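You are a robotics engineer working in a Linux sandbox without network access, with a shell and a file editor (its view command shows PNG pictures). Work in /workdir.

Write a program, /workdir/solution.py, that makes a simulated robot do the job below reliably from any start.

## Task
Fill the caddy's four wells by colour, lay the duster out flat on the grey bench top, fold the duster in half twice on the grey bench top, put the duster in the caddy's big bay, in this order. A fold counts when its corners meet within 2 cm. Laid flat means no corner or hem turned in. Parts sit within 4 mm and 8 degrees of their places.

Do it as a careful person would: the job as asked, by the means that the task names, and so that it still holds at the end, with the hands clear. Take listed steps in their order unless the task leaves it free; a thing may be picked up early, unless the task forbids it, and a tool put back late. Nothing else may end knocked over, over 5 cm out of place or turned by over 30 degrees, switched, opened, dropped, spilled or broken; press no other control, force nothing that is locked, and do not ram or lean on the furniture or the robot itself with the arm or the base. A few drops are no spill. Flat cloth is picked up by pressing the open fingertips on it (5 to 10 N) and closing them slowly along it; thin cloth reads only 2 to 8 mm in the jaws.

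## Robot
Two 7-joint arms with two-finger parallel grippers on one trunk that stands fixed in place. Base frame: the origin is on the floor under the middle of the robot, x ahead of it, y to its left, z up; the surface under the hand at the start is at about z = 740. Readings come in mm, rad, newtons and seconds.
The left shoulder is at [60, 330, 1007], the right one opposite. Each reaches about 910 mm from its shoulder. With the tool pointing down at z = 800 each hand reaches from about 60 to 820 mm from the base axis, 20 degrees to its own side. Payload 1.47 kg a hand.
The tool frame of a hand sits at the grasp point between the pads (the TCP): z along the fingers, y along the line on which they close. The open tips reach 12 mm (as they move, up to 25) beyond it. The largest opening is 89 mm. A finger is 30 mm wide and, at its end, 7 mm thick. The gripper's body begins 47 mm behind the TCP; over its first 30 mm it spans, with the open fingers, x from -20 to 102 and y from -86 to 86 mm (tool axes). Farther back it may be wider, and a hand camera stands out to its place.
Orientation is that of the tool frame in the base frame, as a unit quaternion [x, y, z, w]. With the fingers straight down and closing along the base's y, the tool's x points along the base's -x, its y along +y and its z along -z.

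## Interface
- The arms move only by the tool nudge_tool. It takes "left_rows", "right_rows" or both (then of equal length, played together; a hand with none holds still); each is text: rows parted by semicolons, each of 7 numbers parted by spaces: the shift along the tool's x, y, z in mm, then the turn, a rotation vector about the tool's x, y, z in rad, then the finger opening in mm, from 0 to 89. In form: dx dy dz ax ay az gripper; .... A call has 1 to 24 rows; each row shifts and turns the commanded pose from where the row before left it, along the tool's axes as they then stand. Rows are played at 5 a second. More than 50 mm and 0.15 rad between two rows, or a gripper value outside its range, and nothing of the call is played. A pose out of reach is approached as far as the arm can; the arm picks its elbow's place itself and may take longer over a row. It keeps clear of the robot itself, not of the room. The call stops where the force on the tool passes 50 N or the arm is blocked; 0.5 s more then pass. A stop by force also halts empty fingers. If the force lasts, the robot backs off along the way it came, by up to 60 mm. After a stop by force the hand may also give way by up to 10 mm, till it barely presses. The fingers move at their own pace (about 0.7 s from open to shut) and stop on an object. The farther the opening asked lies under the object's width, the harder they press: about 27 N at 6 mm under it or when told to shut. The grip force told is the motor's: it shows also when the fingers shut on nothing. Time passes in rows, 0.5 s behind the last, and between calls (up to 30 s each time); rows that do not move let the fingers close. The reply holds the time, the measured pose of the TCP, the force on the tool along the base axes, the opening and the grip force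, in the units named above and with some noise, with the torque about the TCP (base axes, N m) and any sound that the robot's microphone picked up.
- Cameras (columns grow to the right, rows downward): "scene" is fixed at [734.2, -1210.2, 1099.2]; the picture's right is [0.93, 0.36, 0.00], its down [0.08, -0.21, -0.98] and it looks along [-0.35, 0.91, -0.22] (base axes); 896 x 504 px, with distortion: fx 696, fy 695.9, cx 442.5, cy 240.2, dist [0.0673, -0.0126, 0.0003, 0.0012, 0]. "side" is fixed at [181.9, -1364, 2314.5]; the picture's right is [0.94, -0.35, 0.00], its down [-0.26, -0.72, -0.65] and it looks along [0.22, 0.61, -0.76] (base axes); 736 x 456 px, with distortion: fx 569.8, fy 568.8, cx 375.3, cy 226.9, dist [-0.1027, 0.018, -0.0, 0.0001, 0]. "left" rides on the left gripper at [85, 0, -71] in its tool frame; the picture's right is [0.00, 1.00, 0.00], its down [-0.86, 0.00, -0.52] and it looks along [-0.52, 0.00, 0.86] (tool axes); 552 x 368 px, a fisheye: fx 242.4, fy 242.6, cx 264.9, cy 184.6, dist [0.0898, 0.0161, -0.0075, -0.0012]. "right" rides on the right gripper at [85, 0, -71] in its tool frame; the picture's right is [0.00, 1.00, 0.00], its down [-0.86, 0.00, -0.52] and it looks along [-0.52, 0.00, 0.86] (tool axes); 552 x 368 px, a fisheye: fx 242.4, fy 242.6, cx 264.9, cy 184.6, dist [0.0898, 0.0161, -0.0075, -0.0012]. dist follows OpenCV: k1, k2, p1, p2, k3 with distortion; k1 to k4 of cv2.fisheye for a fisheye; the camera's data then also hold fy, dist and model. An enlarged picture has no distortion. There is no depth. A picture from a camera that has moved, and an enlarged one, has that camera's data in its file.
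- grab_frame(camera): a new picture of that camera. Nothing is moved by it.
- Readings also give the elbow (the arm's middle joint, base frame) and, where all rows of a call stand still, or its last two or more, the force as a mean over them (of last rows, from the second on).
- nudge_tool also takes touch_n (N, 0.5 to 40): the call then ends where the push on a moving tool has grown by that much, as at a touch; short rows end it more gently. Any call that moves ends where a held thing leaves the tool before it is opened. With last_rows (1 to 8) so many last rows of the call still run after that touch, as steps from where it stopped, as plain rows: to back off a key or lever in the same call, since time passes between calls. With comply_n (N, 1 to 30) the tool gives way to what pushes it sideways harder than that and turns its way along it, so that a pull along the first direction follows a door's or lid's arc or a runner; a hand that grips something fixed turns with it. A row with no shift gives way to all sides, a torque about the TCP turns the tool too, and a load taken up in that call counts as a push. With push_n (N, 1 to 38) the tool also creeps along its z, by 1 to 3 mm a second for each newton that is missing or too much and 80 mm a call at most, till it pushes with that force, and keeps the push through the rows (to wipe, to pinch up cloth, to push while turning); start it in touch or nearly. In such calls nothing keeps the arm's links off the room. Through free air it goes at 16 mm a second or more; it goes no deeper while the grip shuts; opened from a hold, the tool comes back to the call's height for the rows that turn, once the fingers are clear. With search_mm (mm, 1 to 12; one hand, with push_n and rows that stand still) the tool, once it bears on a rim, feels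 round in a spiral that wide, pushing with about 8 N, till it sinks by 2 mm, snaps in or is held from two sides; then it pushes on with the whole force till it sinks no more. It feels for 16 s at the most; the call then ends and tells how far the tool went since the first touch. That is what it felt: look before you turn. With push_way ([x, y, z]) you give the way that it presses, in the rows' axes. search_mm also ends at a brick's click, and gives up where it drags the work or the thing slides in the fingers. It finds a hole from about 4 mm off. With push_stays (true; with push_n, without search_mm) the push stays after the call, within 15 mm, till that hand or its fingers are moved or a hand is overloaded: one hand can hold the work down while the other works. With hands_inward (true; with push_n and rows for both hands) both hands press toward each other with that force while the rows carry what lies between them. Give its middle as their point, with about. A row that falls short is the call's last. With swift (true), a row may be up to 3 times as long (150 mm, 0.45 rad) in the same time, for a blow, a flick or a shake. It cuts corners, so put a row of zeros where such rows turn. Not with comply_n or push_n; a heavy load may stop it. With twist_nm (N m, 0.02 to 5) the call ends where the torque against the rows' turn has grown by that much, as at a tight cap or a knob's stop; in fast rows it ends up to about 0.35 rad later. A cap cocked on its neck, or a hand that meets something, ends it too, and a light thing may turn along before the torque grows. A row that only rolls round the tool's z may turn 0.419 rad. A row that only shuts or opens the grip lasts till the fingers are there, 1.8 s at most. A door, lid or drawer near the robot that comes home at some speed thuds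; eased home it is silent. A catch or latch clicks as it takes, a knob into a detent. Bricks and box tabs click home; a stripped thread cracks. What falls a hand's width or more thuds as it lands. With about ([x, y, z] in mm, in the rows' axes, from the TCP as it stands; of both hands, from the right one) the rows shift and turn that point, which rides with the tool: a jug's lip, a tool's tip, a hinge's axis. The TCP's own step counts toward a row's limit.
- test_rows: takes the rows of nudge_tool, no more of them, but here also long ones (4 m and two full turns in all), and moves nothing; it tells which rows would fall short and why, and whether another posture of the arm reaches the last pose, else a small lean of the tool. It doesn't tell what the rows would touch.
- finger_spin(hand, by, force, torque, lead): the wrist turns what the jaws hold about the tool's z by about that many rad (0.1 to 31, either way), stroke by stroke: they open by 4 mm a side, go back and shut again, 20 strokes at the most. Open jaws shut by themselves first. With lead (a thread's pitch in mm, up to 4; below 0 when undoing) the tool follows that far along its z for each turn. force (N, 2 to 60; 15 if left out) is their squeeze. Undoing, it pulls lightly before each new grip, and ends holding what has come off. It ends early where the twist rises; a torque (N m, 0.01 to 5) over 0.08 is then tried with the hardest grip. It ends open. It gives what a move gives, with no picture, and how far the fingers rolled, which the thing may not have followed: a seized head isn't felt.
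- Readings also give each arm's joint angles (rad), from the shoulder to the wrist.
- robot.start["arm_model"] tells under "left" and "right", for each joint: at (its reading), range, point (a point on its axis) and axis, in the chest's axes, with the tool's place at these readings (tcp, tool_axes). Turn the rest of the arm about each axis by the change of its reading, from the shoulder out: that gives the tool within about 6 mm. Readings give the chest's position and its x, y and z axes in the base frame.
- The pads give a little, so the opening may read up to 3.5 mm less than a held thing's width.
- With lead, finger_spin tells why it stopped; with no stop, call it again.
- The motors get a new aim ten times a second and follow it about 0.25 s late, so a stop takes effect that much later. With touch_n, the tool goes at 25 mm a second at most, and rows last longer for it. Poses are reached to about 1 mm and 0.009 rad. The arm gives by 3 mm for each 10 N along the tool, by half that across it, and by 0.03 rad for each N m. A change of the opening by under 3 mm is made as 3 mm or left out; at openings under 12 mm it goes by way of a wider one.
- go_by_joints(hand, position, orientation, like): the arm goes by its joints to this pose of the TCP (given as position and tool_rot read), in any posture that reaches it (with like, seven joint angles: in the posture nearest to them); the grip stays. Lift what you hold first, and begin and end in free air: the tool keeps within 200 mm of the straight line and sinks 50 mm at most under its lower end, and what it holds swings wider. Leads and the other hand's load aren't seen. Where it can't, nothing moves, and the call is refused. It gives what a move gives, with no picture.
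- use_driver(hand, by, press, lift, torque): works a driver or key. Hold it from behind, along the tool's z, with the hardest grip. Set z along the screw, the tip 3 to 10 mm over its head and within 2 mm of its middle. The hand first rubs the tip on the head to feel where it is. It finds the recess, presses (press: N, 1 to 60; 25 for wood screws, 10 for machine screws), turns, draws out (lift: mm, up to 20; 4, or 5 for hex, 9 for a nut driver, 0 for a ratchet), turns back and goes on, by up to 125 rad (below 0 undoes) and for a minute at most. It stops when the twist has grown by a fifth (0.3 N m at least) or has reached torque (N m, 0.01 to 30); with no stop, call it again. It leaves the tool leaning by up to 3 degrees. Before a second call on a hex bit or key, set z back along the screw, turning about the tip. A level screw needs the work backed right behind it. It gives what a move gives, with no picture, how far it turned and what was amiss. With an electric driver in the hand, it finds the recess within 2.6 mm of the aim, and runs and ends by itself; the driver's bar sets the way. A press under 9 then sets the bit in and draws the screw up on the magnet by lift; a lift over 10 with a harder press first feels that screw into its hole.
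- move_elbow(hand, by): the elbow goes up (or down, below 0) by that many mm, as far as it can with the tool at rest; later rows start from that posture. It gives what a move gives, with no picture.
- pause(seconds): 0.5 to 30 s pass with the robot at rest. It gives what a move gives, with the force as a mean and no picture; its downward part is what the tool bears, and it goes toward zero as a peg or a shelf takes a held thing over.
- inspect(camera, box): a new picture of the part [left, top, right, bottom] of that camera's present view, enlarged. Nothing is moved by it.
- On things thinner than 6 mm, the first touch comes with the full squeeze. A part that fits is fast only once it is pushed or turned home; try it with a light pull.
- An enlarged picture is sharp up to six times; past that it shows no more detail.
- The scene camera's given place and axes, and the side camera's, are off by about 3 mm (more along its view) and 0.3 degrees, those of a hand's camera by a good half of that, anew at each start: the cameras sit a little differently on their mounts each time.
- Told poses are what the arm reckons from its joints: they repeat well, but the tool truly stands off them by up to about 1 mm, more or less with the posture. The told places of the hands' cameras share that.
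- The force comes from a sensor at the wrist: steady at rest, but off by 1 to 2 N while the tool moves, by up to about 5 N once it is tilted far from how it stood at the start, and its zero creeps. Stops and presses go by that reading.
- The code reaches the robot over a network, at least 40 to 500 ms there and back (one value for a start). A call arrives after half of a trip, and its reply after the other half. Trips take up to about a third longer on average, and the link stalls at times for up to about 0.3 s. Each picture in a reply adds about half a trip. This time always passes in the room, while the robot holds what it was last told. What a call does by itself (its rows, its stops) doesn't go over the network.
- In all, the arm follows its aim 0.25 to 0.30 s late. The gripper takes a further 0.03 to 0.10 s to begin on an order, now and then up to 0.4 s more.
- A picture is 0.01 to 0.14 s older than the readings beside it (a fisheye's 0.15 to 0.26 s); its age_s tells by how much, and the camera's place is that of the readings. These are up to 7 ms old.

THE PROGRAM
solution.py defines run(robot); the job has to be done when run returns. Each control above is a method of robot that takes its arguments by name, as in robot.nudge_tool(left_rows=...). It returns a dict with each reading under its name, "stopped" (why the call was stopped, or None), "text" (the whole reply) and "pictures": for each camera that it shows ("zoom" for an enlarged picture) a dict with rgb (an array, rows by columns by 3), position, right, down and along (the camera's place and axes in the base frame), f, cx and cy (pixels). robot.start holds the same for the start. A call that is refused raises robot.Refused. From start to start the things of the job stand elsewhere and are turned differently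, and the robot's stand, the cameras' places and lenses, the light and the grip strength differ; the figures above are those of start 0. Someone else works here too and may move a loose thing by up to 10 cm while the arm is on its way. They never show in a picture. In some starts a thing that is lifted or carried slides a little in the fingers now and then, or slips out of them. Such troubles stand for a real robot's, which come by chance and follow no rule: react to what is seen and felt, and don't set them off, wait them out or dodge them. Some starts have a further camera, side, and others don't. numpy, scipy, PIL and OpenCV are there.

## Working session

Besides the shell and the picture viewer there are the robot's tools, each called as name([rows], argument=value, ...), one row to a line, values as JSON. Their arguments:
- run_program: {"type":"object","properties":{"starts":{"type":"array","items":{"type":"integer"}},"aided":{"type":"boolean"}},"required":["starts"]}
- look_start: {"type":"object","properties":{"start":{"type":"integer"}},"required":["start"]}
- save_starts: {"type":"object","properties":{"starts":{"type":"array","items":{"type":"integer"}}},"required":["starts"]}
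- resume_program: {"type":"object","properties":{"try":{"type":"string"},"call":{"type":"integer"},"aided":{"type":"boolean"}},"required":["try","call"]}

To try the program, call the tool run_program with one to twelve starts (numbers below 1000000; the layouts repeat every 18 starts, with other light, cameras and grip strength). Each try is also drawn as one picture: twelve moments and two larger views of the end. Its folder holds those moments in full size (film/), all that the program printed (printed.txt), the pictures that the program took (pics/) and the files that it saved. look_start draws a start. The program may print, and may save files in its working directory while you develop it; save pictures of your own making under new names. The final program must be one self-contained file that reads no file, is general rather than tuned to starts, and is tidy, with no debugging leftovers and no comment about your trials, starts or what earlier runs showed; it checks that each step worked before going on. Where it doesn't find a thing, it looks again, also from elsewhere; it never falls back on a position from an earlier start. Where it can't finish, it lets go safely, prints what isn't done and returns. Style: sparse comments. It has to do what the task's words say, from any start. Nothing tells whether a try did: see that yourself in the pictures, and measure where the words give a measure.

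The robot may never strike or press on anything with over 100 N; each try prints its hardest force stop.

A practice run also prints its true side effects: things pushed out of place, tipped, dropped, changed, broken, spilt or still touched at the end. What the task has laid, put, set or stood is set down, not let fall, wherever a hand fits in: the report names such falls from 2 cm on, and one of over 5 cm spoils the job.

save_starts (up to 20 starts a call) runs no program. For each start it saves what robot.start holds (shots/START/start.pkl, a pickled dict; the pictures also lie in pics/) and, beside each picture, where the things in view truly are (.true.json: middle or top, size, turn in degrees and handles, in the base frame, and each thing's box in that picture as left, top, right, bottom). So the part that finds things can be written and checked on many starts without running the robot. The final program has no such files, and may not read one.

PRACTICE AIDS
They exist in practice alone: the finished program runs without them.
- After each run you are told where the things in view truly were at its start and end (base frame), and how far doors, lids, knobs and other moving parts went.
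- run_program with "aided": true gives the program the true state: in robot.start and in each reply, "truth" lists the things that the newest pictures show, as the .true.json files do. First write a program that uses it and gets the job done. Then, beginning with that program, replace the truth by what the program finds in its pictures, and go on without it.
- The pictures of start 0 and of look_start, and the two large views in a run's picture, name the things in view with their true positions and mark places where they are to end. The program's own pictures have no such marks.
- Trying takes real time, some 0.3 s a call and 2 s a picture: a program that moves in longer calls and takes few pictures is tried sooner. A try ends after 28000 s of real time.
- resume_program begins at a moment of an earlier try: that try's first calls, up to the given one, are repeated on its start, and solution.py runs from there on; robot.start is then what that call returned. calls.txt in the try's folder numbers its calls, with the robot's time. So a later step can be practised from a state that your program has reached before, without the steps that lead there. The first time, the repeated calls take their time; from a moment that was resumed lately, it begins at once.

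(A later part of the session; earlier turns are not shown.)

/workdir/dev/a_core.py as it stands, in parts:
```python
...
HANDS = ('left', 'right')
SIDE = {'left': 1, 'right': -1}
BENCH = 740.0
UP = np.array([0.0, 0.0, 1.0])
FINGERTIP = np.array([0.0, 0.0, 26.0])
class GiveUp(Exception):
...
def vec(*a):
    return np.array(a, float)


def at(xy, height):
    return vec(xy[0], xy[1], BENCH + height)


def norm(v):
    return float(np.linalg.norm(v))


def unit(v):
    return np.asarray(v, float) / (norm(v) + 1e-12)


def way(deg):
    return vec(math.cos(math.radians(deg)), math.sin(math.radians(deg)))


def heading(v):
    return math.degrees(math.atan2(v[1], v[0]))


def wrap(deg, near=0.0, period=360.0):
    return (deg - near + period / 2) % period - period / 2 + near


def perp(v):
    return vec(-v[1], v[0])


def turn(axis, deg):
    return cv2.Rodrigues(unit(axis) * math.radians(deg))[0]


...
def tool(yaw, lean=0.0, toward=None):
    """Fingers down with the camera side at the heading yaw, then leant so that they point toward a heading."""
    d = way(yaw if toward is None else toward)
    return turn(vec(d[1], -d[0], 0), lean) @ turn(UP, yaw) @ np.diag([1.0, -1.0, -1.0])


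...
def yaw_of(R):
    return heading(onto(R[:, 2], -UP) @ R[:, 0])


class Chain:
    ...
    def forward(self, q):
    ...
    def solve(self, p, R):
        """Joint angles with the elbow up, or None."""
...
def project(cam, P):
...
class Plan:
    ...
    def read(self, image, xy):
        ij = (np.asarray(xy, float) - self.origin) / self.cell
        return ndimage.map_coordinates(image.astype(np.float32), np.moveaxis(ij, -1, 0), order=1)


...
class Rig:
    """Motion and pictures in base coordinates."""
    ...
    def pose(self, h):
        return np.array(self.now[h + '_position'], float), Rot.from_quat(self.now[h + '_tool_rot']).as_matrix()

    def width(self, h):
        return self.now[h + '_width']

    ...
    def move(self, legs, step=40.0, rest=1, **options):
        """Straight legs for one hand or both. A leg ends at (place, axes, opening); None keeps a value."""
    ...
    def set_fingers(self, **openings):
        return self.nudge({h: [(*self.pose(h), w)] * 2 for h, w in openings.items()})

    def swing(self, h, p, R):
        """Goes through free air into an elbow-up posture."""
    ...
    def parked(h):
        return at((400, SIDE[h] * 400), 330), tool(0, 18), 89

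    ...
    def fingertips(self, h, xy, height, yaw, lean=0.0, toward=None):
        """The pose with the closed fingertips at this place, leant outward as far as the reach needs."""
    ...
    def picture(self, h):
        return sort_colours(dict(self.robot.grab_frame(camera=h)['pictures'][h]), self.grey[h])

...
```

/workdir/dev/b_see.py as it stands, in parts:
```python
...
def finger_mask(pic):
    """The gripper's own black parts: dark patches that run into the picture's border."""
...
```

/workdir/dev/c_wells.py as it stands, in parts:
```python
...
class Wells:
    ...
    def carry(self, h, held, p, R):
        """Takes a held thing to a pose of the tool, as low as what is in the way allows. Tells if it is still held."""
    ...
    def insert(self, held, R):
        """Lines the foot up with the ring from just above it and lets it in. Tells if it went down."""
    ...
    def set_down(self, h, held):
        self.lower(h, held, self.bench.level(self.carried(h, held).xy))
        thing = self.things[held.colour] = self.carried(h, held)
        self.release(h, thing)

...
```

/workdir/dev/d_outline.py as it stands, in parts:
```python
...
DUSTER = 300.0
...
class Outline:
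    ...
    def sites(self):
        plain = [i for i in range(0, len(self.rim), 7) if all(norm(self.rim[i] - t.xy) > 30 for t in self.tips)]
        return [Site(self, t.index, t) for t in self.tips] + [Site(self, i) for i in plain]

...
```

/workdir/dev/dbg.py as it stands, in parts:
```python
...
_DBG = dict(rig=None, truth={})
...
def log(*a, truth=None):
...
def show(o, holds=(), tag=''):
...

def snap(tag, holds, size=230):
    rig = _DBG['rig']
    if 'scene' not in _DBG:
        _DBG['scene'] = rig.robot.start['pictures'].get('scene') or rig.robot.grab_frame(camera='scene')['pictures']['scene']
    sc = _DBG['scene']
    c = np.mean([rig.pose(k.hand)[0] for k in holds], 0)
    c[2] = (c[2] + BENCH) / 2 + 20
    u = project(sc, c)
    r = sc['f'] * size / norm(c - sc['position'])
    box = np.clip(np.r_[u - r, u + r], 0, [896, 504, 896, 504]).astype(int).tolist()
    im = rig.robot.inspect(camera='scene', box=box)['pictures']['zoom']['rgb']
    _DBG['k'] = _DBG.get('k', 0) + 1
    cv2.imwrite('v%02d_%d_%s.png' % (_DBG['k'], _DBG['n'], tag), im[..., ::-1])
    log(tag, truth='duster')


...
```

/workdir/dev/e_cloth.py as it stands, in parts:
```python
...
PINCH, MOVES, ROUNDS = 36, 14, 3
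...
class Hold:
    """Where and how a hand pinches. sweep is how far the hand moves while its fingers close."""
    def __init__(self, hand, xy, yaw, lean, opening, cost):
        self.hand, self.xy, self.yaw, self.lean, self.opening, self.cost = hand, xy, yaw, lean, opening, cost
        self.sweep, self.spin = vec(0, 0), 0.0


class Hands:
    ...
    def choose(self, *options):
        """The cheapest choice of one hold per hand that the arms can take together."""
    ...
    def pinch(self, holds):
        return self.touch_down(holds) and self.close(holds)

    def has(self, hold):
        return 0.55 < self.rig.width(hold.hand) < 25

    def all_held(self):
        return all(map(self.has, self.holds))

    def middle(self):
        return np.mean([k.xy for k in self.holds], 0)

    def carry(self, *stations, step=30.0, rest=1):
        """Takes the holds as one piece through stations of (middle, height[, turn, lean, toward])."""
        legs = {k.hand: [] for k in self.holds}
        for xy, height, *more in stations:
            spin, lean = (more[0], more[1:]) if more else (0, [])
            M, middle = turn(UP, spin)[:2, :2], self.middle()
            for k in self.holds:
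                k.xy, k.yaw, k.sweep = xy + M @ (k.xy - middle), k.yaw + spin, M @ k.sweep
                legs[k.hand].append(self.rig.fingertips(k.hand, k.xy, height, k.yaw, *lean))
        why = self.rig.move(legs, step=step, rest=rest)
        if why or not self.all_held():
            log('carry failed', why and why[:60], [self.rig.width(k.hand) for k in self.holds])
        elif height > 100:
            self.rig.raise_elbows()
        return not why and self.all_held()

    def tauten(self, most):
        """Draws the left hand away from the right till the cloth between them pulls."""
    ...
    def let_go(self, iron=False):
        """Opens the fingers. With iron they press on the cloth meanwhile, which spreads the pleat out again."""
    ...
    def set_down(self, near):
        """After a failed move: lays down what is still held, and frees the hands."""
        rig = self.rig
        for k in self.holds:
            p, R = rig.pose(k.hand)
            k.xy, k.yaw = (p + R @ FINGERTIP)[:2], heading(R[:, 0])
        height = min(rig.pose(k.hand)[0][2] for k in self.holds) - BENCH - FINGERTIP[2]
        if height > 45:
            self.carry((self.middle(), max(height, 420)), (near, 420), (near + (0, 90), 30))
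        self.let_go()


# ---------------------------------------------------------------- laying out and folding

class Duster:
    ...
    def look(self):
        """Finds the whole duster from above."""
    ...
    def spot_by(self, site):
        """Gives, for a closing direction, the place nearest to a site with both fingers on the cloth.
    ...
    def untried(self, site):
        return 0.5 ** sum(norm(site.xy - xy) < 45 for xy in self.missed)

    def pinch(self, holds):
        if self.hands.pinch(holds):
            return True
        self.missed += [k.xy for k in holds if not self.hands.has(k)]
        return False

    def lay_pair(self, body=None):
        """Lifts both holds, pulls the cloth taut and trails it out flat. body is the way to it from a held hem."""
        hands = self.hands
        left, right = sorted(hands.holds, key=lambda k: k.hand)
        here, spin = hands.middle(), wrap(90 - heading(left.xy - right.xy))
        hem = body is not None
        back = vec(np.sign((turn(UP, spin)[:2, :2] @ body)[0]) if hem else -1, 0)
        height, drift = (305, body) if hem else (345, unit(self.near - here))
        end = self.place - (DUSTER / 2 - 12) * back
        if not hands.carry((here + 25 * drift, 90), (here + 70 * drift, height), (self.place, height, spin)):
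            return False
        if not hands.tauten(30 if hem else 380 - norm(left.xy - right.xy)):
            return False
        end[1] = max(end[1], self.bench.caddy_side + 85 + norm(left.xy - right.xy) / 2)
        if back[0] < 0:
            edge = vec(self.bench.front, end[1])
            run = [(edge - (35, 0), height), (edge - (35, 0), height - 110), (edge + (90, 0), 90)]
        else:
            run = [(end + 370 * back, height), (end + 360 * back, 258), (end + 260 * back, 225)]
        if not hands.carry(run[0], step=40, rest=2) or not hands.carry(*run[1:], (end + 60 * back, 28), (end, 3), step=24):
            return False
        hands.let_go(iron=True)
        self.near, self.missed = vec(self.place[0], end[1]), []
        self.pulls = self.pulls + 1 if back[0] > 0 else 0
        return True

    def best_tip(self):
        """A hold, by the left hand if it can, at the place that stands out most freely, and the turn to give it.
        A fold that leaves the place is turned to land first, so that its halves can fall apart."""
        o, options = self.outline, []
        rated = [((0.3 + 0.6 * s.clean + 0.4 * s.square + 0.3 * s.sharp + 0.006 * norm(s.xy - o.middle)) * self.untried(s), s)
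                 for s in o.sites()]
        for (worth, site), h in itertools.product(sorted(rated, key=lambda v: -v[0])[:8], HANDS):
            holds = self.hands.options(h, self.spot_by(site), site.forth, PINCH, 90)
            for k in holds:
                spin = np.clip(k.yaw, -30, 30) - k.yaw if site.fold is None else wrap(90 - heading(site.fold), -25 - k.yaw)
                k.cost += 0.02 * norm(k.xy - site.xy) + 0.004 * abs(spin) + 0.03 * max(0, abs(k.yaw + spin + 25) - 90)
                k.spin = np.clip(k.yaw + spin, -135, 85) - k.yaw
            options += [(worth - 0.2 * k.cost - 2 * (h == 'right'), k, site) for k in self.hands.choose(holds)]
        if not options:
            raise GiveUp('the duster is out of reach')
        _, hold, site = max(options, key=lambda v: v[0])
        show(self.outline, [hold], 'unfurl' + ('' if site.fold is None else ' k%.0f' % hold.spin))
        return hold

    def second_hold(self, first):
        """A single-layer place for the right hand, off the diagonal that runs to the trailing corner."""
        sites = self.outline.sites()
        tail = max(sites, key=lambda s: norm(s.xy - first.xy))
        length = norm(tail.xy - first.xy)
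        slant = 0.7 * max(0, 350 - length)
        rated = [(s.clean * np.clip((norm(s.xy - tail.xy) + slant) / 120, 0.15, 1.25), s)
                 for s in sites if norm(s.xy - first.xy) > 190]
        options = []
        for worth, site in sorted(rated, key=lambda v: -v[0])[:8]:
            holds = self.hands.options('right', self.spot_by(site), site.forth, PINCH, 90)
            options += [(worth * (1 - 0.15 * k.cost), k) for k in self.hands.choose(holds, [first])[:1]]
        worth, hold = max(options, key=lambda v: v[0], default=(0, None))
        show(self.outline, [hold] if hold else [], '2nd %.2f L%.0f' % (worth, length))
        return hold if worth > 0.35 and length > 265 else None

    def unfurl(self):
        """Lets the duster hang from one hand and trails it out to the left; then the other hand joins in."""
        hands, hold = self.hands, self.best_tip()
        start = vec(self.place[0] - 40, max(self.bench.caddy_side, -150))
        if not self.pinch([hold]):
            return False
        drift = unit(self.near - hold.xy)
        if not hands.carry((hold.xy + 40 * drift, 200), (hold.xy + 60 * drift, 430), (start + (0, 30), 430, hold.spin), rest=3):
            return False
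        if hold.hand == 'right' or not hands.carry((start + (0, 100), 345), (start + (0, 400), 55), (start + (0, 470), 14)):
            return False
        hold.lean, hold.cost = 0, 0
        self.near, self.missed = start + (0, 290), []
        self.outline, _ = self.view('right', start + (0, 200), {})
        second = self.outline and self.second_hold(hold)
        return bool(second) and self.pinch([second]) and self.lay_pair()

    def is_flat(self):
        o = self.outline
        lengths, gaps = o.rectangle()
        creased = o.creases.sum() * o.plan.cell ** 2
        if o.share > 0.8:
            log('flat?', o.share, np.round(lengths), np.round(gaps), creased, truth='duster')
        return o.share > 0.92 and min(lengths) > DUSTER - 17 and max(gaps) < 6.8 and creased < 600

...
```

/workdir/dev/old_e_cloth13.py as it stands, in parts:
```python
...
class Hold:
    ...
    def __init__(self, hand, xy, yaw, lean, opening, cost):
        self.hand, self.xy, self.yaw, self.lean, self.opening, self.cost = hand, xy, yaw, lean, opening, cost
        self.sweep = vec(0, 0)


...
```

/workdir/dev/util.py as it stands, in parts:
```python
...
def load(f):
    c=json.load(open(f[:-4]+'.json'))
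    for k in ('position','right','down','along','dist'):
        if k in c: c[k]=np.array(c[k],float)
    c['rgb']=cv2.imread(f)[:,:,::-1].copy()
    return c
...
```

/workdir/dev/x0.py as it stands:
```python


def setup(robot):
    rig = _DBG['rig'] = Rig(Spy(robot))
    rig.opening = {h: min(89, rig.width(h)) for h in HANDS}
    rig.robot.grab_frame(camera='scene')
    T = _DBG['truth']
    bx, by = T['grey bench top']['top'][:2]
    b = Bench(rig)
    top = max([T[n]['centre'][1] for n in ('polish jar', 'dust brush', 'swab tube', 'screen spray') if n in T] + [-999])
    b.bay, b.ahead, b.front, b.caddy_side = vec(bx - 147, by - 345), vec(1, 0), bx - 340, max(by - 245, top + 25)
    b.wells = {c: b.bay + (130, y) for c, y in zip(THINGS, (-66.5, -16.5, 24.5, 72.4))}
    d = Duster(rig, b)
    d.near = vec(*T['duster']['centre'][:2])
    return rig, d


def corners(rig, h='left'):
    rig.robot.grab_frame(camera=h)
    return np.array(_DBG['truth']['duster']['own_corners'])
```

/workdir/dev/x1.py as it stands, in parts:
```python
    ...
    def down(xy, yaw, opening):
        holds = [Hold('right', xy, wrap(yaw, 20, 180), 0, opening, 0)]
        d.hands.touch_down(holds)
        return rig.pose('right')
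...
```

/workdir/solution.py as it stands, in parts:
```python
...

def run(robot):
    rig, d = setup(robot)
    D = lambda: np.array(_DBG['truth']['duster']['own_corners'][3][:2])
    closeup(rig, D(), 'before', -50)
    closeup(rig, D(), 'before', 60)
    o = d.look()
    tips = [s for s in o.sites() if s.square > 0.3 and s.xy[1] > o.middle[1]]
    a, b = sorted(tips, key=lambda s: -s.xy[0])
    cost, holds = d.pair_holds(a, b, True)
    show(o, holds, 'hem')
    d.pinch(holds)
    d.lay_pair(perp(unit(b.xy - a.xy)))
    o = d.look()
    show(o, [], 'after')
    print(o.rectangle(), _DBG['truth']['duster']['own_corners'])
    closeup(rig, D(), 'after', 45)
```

View /workdir/v/a.png

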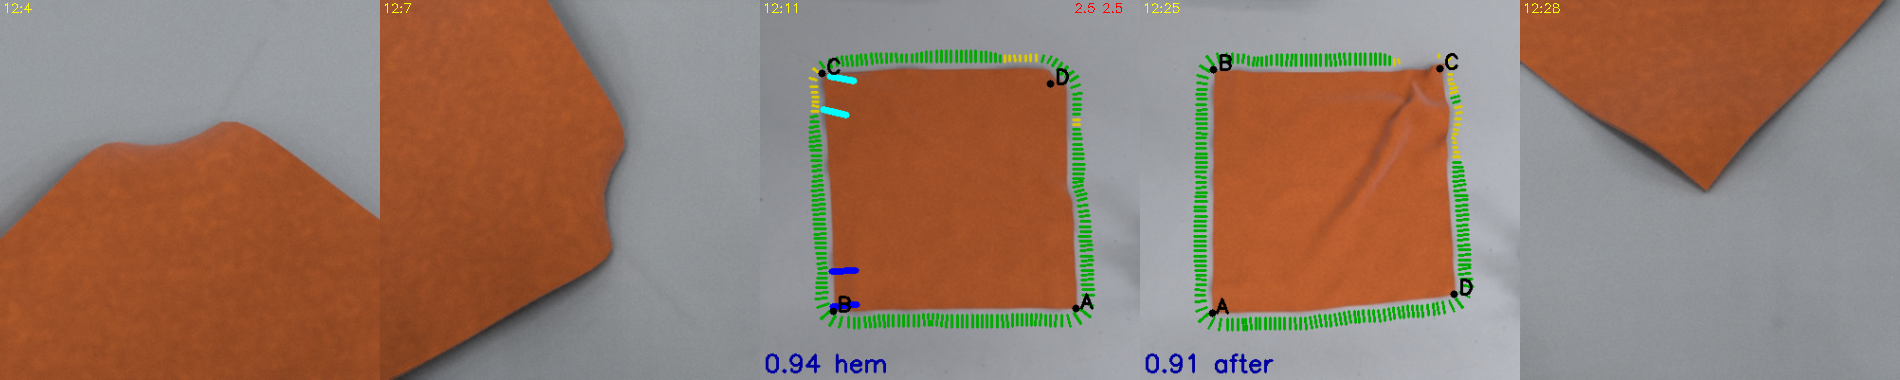

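```bash
cd /workdir/dev; cp e_cloth.py old/e_cloth19.py; cp d_outline.py old/d_outline19.py; python3 - <<'EOF'
def sub(f, a, b, n=1):
    s=open(f).read()
    assert s.count(a)>=1, (f,a)
    assert n==0 or s.count(a)==n, (f,a,s.count(a))
    open(f,'w').write(s.replace(a,b))
open('d_outline.py','a').write('''

def carve(top, pics):
    """Points, 4 mm apart, of the space that the duster takes up as it hangs from a place."""
    points = top + np.moveaxis(np.mgrid[-140:141:4, -140:141:4, -440:-90:4], 0, -1)
    votes = np.zeros(points.shape[:3], int)
    for pic in pics:
        hue, sat, val = pic['hsv']
        cloth = ndimage.binary_closing((hue > 0) & (hue < 28) & (sat > 0.36) & (val > 0.14), iterations=2)
        verdict = np.where(ndimage.binary_fill_holes(cloth), 1, np.where(finger_mask(pic), 0, -9))
        votes += ndimage.map_coordinates(verdict, np.moveaxis(project(pic, points)[..., ::-1], -1, 0), order=0)
    labels, count = ndimage.label(votes >= 2, np.ones((3, 3, 3)))
    return points[labels == 1 + np.bincount(labels.ravel())[1:].argmax()] if count else np.zeros((0, 3))
''')
s=open('e_cloth.py').read()
a=s.index('    def second_hold(self'); b=s.index('    def is_flat(self')
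s=s[:a]+'''    def unfurl(self):
        """Lets the duster hang, hands it over by its lowest corner, takes its side and lays it out."""
        hands, hold = self.hands, self.best_tip()
        if not self.pinch([hold]):
            return False
        drift = unit(self.near - hold.xy)
        if not hands.carry((hold.xy + 40 * drift, 200), (hold.xy + 50 * drift, 400), rest=0):
            return False
        air = Air(self.rig, hands, vec(600, max(self.bench.caddy_side + 170, 20)))
        if not air.hang(hold.hand) or hold.hand == 'left' and not (air.take_tip() and air.hand_over()):
            return False
        return air.take_side() and air.level() and self.lay(vec(-1, 0), 345, 130)

'''+s[b:]
a=s.index('    def lay_pair(self'); b=s.index('    def best_tip(self')
s=s[:a]+'''    def lay_pair(self, body):
        """Lifts a hem and lays the duster out from it. body is the way from the hem to the rest."""
        hands = self.hands
        left, right = sorted(hands.holds, key=lambda k: k.hand)
        here, spin = hands.middle(), wrap(90 - heading(left.xy - right.xy))
        back = vec(np.sign((turn(UP, spin)[:2, :2] @ body)[0]), 0)
        return hands.carry((here + 25 * body, 90), (here + 70 * body, 305), (self.place, 305, spin)) and self.lay(back, 305, 30)

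    def lay(self, back, height, slack):
        """Pulls the hanging duster taut and trails it out flat, over the bench's edge if it is to lie on that side."""
        hands = self.hands
        if not hands.tauten(slack):
            return False
        snap('hang2', hands.holds)
        end = self.place - (DUSTER / 2 - 12) * back
        end[1] = max(end[1], self.bench.caddy_side + 85 + norm(hands.holds[0].xy - hands.holds[1].xy) / 2)
        if back[0] < 0:
            edge = vec(self.bench.front, end[1])
            run = [(edge - (35, 0), height), (edge - (35, 0), height - 110), (edge + (90, 0), 90)]
        else:
            run = [(end + 370 * back, height), (end + 360 * back, 258), (end + 260 * back, 225)]
        if not hands.carry(run[0], step=40, rest=2) or not hands.carry(*run[1:], (end + 60 * back, 28), (end, 3), step=24):
            return False
        hands.let_go(iron=all(k.opening < 89 for k in hands.holds))
        self.near, self.missed = vec(self.place[0], end[1]), []
        self.pulls = self.pulls + 1 if back[0] > 0 else 0
        return True

'''+s[b:]
a=s.index('    def best_tip(self'); b=s.index('    def unfurl(self')
s=s[:a]+'''    def best_tip(self):
        """A hold, by the left hand if it can, at the place that stands out most freely."""
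        o, options = self.outline, []
        rated = [((0.3 + 0.6 * s.clean + 0.4 * s.square + 0.3 * s.sharp + 0.006 * norm(s.xy - o.middle)) * self.untried(s), s)
                 for s in o.sites()]
        for (worth, site), h in itertools.product(sorted(rated, key=lambda v: -v[0])[:8], HANDS):
            holds = self.hands.options(h, self.spot_by(site), site.forth, PINCH, 90)
            for k in holds:
                k.cost += 0.02 * norm(k.xy - site.xy) + 0.002 * abs(k.yaw + 45 * SIDE[h])
            options += [(worth - 0.2 * k.cost - 2 * (h == 'right'), k) for k in self.hands.choose(holds)]
        if not options:
            raise GiveUp('the duster is out of reach')
        hold = max(options, key=lambda v: v[0])[1]
        show(self.outline, [hold], 'unfurl')
        return hold

'''+s[b:]
a=s.index('# ---------------------------------------------------------------- laying out and folding')
s=s[:a]+'''class Air:
    """Taking hold of the duster while it hangs from the other hand."""

    def __init__(self, rig, hands, xy):
        self.rig, self.hands, self.top = rig, hands, at(xy, 600)

    @staticmethod
    def pointing(tips, toward, dip, roll=0):
        R = tool(toward, 90 - dip) @ turn(UP, roll)
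        return tips - R @ FINGERTIP, R

    def tips(self, h):
        p, R = self.rig.pose(h)
        return p + R @ FINGERTIP

    def hang(self, h):
        return not self.rig.move({h: self.pointing(self.top, -45 * SIDE[h], 40)}, step=35) and self.hands.all_held()

    def viewpoints(self, h):
        for toward, roll in ((10, -90), (55, -90), (100, 90)):
            toward, roll = -SIDE[h] * toward, -SIDE[h] * roll
            R = tool(toward - 0.25 * roll, 52) @ turn(UP, roll)
            yield at(self.top[:2] - 270 * way(toward), 290) - R @ self.rig.mount[h][0], R

    def survey(self, h):
        """The hanging duster's shape, and its lowest point."""
        pics = []
        for p, R in self.viewpoints(h):
            self.rig.move({h: (p, R, 0)}, step=45, rest=2)
            pics.append(self.rig.picture(h))
            log('view', h, self.rig.now[h + '_elbow'], self.rig.now[h + '_joint angles'])
        shape = carve(self.top, pics)
        if len(shape) < 200:
            return None, None
        tip = shape[shape[:, 2] < shape[:, 2].min() + 7].mean(0)
        show_air(pics, shape, tip)
        return shape, tip

    def take(self, h, tips, toward, dip):
        """Brings the open fingers in from the side and shuts them."""
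        rig, (p, R) = self.rig, self.pointing(tips, toward, dip)
        outside = [(p - 130 * R[:, 2], R, 89)]
        if not rig.move({h: outside}, step=45, rest=0) and not rig.move({h: (p, R)}, step=16):
            snap('reach', [Hold(h, 0, 0, 0, 0, 0)], 200, True)
            rig.set_fingers(**{h: 0})
            hold = Hold(h, tips[:2], toward, 90 - dip, 89, 0)
            log('pinched', [rig.width(h)], tips - self.top, toward, rig.now[h + '_elbow'], rig.now[h + '_joint angles'], truth='duster')
            if self.hands.has(hold):
                self.hands.holds.append(hold)
                return True
            rig.set_fingers(**{h: 89})
        rig.move({h: outside})
        return False

    def take_tip(self):
        for _ in range(2):
            shape, tip = self.survey('right')
            if shape is None:
                break
            neck = shape[abs(shape[:, 2] - tip[2] - 30) < 9]
            neck = neck[np.linalg.norm(neck - tip, axis=1) < 55].mean(0)
            if self.take('right', np.r_[neck[:2] + 20 * way(55), tip[2] + 32], 55, 0):
                return True
        return False

    def hand_over(self):
        """The right hand rises with its corner while the left one sinks and lets go."""
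        rig, hands = self.rig, self.hands
        span = min(norm(self.tips('left') - self.tips('right')) - 10, 250)
        low = self.top + span * vec(0, 0.7, -0.7)
        if rig.move({'left': [self.pointing(self.top + span * vec(0, 0.6, -0.5), -45, 50), self.pointing(low, -45, 50)],
                     'right': [self.pointing(self.top + span * vec(0, -0.3, -0.5), 50, 20), self.pointing(self.top, 45, 45)]},
                    step=35, rest=0) or not hands.all_held():
            return False
        rig.set_fingers(left=50)
        hands.holds = hands.holds[1:]
        rig.move({'left': (rig.pose('left')[0] + (-60, 90, 30),)}, rest=0)
        return hands.all_held()

    def take_side(self):
        """Takes the place that stands out most from the line between the held corner and the lowest one."""
        for _ in range(2):
            shape, tip = self.survey('left')
            if shape is None:
                break
            side = shape[(shape[:, 2] > tip[2] + 50) & (shape[:, 2] < self.top[2] - 215)]
            if len(side) == 0:
                break
            share = (self.top[2] - side[:, 2:]) / (self.top[2] - tip[2])
            out = (side - self.top - share * (tip - self.top))[:, :2]
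            toward = min((-10, -100), key=lambda a: (out @ way(a)).min())
            reach = -out @ way(toward)
            edge = side[reach > reach.max() - 5]
            level = np.percentile(edge[:, 2], 10) + 12
            fin = side[(abs(side[:, 2] - level) < 14) & (reach > reach.max() - 16)]
            spot = fin[:, :2].mean(0)
            spot += way(toward) * ((fin[:, :2] @ way(toward)).min() - spot @ way(toward) + 24)
            log('side', reach.max(), toward, level - tip[2], self.top[2] - tip[2], np.ptp(fin[:, :2] @ perp(way(toward))))
            if self.take('left', np.r_[spot, level], toward, 20):
                return True
        return False

    def level(self):
        """Brings both holds side by side, with the fingers down."""
        rig, hands = self.rig, self.hands
        half = min(norm(self.tips('left') - self.tips('right')) - 10, 280) / 2
        for k in hands.holds:
            k.xy, k.yaw, k.lean = self.top[:2] + (-40, SIDE[k.hand] * half), -90 * SIDE[k.hand], 25
        why = rig.move({k.hand: rig.fingertips(k.hand, k.xy, 360, k.yaw, k.lean) for k in hands.holds}, step=35)
        return not why and hands.all_held()


'''+s[a:]
open('e_cloth.py','w').write(s)
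sub('e_cloth.py', "spin, lean = (more[0], more[1:]) if more else (0, [])", "spin, lean = (more[0], more[1:]) if more else (0, None)")
sub('e_cloth.py', "self.rig.fingertips(k.hand, k.xy, height, k.yaw, *lean))", "self.rig.fingertips(k.hand, k.xy, height, k.yaw, *lean or [k.lean]))")
sub('e_cloth.py', "self.sweep, self.spin = vec(0, 0), 0.0", "self.sweep = vec(0, 0)")
sub('e_cloth.py', "k.xy, k.yaw = (p + R @ FINGERTIP)[:2], heading(R[:, 0])", "k.xy, k.yaw, k.lean = (p + R @ FINGERTIP)[:2], yaw_of(R), 0")
sub('dbg.py', "def snap(tag, holds, size=230):", "def snap(tag, holds, size=230, level=False):")
sub('dbg.py', "    c[2] = (c[2] + BENCH) / 2 + 20\n", "    c[2] = c[2] + 90 if level else (c[2] + BENCH) / 2 + 20\n")
open('dbg.py','a').write('''

def show_air(pics, shape, tip):
    ims = []
    for pic in pics:
        top = np.r_[shape[:, :2].mean(0), BENCH + 380]
        side = perp(unit((top - pic['position'])[:2]))
        z, u = np.mgrid[230:-250:-1.2, 150:-150:-1.2]
        uv = project(pic, top + u[..., None] * np.r_[side, 0] + z[..., None] * UP).astype(np.float32)
        im = pic['rgb'][..., ::-1].copy()
        cv2.circle(im, tuple(int(v) for v in project(pic, tip)), 3, (255, 0, 0), -1)
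        for c in _DBG['truth'].get('duster', {}).get('own_corners', []):
            cv2.circle(im, tuple(int(v) for v in project(pic, c)), 2, (0, 0, 0), -1)
        ims.append(cv2.remap(im, uv[..., 0], uv[..., 1], cv2.INTER_LINEAR))
    _DBG['k'] = _DBG.get('k', 0) + 1
    cv2.imwrite('v%02d_%d_air.png' % (_DBG['k'], _DBG['n']), np.hstack(ims))
    log('tip', tip, truth='duster')
''')
open('m6.py','w').write('''

def run(robot):
    rig, d = setup(robot)
    for h in HANDS:
        rig.swing(h, *rig.parked(h)[:2])
    for _ in range(1):
        d.look()
        if not d.unfurl() and d.hands.holds:
            d.hands.set_down(d.place)
    show(d.look(), [], 'end')
''')
EOF
./mk.sh a_core.py dbg.py b_see.py c_wells.py d_outline.py e_cloth.py x0.py m6.py; python3 lint.py; cd /tmp; python3 - <<'EOF'
import sys; sys.path.insert(0,'/workdir')
import solution as S, pickle, numpy as np
from solution import *
class R: pass
r=R(); r.start=pickle.load(open('/workdir/shots/0/start.pkl','rb')); rig=Rig(r)
for y in (20,95):
    air=Air(rig,None,vec(600,y))
    for h in HANDS:
        poses=[('view',*v) for v in air.viewpoints(h)]+[('hang',*air.pointing(air.top,-45*SIDE[h],40))]
        if h=='right': poses+=[('tip',*air.pointing(at(air.top[:2]-d*way(55),z),55,0)) for z in (220,380) for d in (0,130)]
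        else: poses+=[('side',*air.pointing(at(air.top[:2]-d*way(a),330),a,20)) for a in (-10,-100) for d in (30,170)]
        for n,p,Q in poses:
            q=rig.chain[h].solve(p,Q); print(y,h,n,p.round(),None if q is None else (q.round(1),rig.chain[h].forward(q)[2][3].round()))
EOF
```

```text
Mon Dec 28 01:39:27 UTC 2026
never used Wells
never used locate_front
never used fill
never used put_away
20 left view [426. 108. 987.] (array([ 0.3, -0.4, -0. ,  2.8, -1.2, -0.3, -0.6]), array([ -14.,  352., 1294.]))
20 left view [540. 205. 987.] None
20 left view [576. 214. 987.] (array([-0.1,  0.1,  0. ,  2.1,  1. ,  1.1, -0.4]), array([ 145.,  339., 1292.]))
20 left hang [ 586.   34. 1357.] (array([ 0.4,  0. , -0. ,  1.3,  0.3,  1. , -0.4]), array([ 115.,  305., 1298.]))
20 left side [ 546.   29. 1079.] (array([ 0.6, -0.1, -0. ,  2.2, -1.9,  0.4,  2.1]), array([  68.,  325., 1304.]))
20 left side [ 409.   54. 1079.] (array([ 0.8, -0.6,  0.1,  2.6, -1.6,  0.6,  1.9]), array([ -32.,  409., 1279.]))
20 left side [ 609.   74. 1079.] (array([-0. ,  0.4,  0.1,  1.5,  1.2,  1.5, -2. ]), array([ 233.,  326., 1249.]))
20 left side [ 634.  211. 1079.] (array([-0.2,  0.6,  0.1,  1.3,  1.1,  1.8, -2. ]), array([ 260.,  376., 1223.]))
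20 right view [426. -69. 986.] (array([ 0.1, -0.4,  0.3,  2.8, -1. , -0.3, -0.6]), array([ -10., -323., 1296.]))
20 right view [ 540. -166.  986.] None
20 right view [ 576. -173.  987.] (array([-0. ,  0.1,  0.1,  2.1,  1.1,  1.1, -0.4]), array([ 143., -332., 1293.]))
20 right hang [ 586.    6. 1357.] (array([ 0.5,  0.1,  0. ,  1.2,  0.3,  1. , -0.3]), array([ 131., -291., 1293.]))
20 right tip [585.  -1. 960.] (array([ 0.1,  0.3,  0.2,  2.3,  2.4,  1.1, -2.8]), array([ 192., -298., 1272.]))
20 right tip [ 511. -108.  960.] (array([ 0. ,  0. ,  0.1,  2.6,  2.2,  1.3, -2.8]), array([ 121., -323., 1298.]))
20 right tip [ 585.   -1. 1120.] (array([ 0.4, -0. ,  0.1,  2.2,  2.3,  0.8, -2.5]), array([ 104., -310., 1301.]))
20 right tip [ 511. -108. 1120.] (array([ 0.2, -0.4, -0. ,  2.5,  2.1,  0.9, -2.3]), array([   3., -346., 1299.]))
95 left view [426. 183. 987.] (array([ 0.7, -0.7, -0.4,  3. , -0.2, -0.1, -1.7]), array([ -51.,  443., 1259.]))
95 left view [540. 280. 987.] None
95 left view [576. 289. 987.] (array([-0.3,  0.2,  0. ,  2. ,  1. ,  1.3, -0.5]), array([ 155.,  358., 1288.]))
95 left hang [ 586.  109. 1357.] (array([ 0.3, -0.1, -0. ,  1.4,  0.5,  1.1, -0.6]), array([  94.,  321., 1303.]))
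95 left side [ 546.  104. 1079.] (array([ 0.3, -0.3,  0.1,  2.3, -2.1,  0.3,  2.2]), array([  34.,  333., 1303.]))
95 left side [ 409.  129. 1079.] (array([ 0.2, -0.9,  0.3,  2.8, -1.6,  0.1,  1.8]), array([-128.,  354., 1236.]))
95 left side [ 609.  149. 1079.] (array([-0.1,  0.5,  0.1,  1.5,  1.1,  1.7, -2. ]), array([ 234.,  351., 1248.]))
95 left side [ 634.  286. 1079.] (array([-0.4,  0.7,  0.1,  1.1,  1. ,  1.9, -2. ]), array([ 270.,  407., 1203.]))
95 right view [426.   6. 986.] (array([ 0.6, -0.2, -0. ,  2.5, -1.8,  0. ,  0.2]), array([  52., -337., 1304.]))
95 right view [540. -91. 986.] None
95 right view [576. -98. 987.] (array([ 0.1,  0.1,  0.1,  2.1,  1.1,  0.9, -0.3]), array([ 147., -316., 1291.]))
95 right hang [ 586.   81. 1357.] (array([ 0.6,  0.3,  0. ,  1. ,  0.1,  1. , -0.2]), array([ 167., -253., 1274.]))
95 right tip [585.  74. 960.] (array([-0.2,  1. ,  0.9,  2.1, -0.6, -1. , -0.5]), array([ 331., -357., 1126.]))
95 right tip [511. -33. 960.] (array([ 0.2,  0.1,  0.2,  2.6,  2.5,  1.2, -2.8]), array([ 133., -307., 1295.]))
95 right tip [ 585.   74. 1120.] (array([ 0.5,  0.1,  0.1,  2. ,  2.5,  0.6, -2.6]), array([ 131., -288., 1293.]))
95 right tip [ 511.  -33. 1120.] (array([ 0.5, -0.3, -0. ,  2.4,  2.3,  0.8, -2.5]), array([  32., -345., 1303.]))
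```

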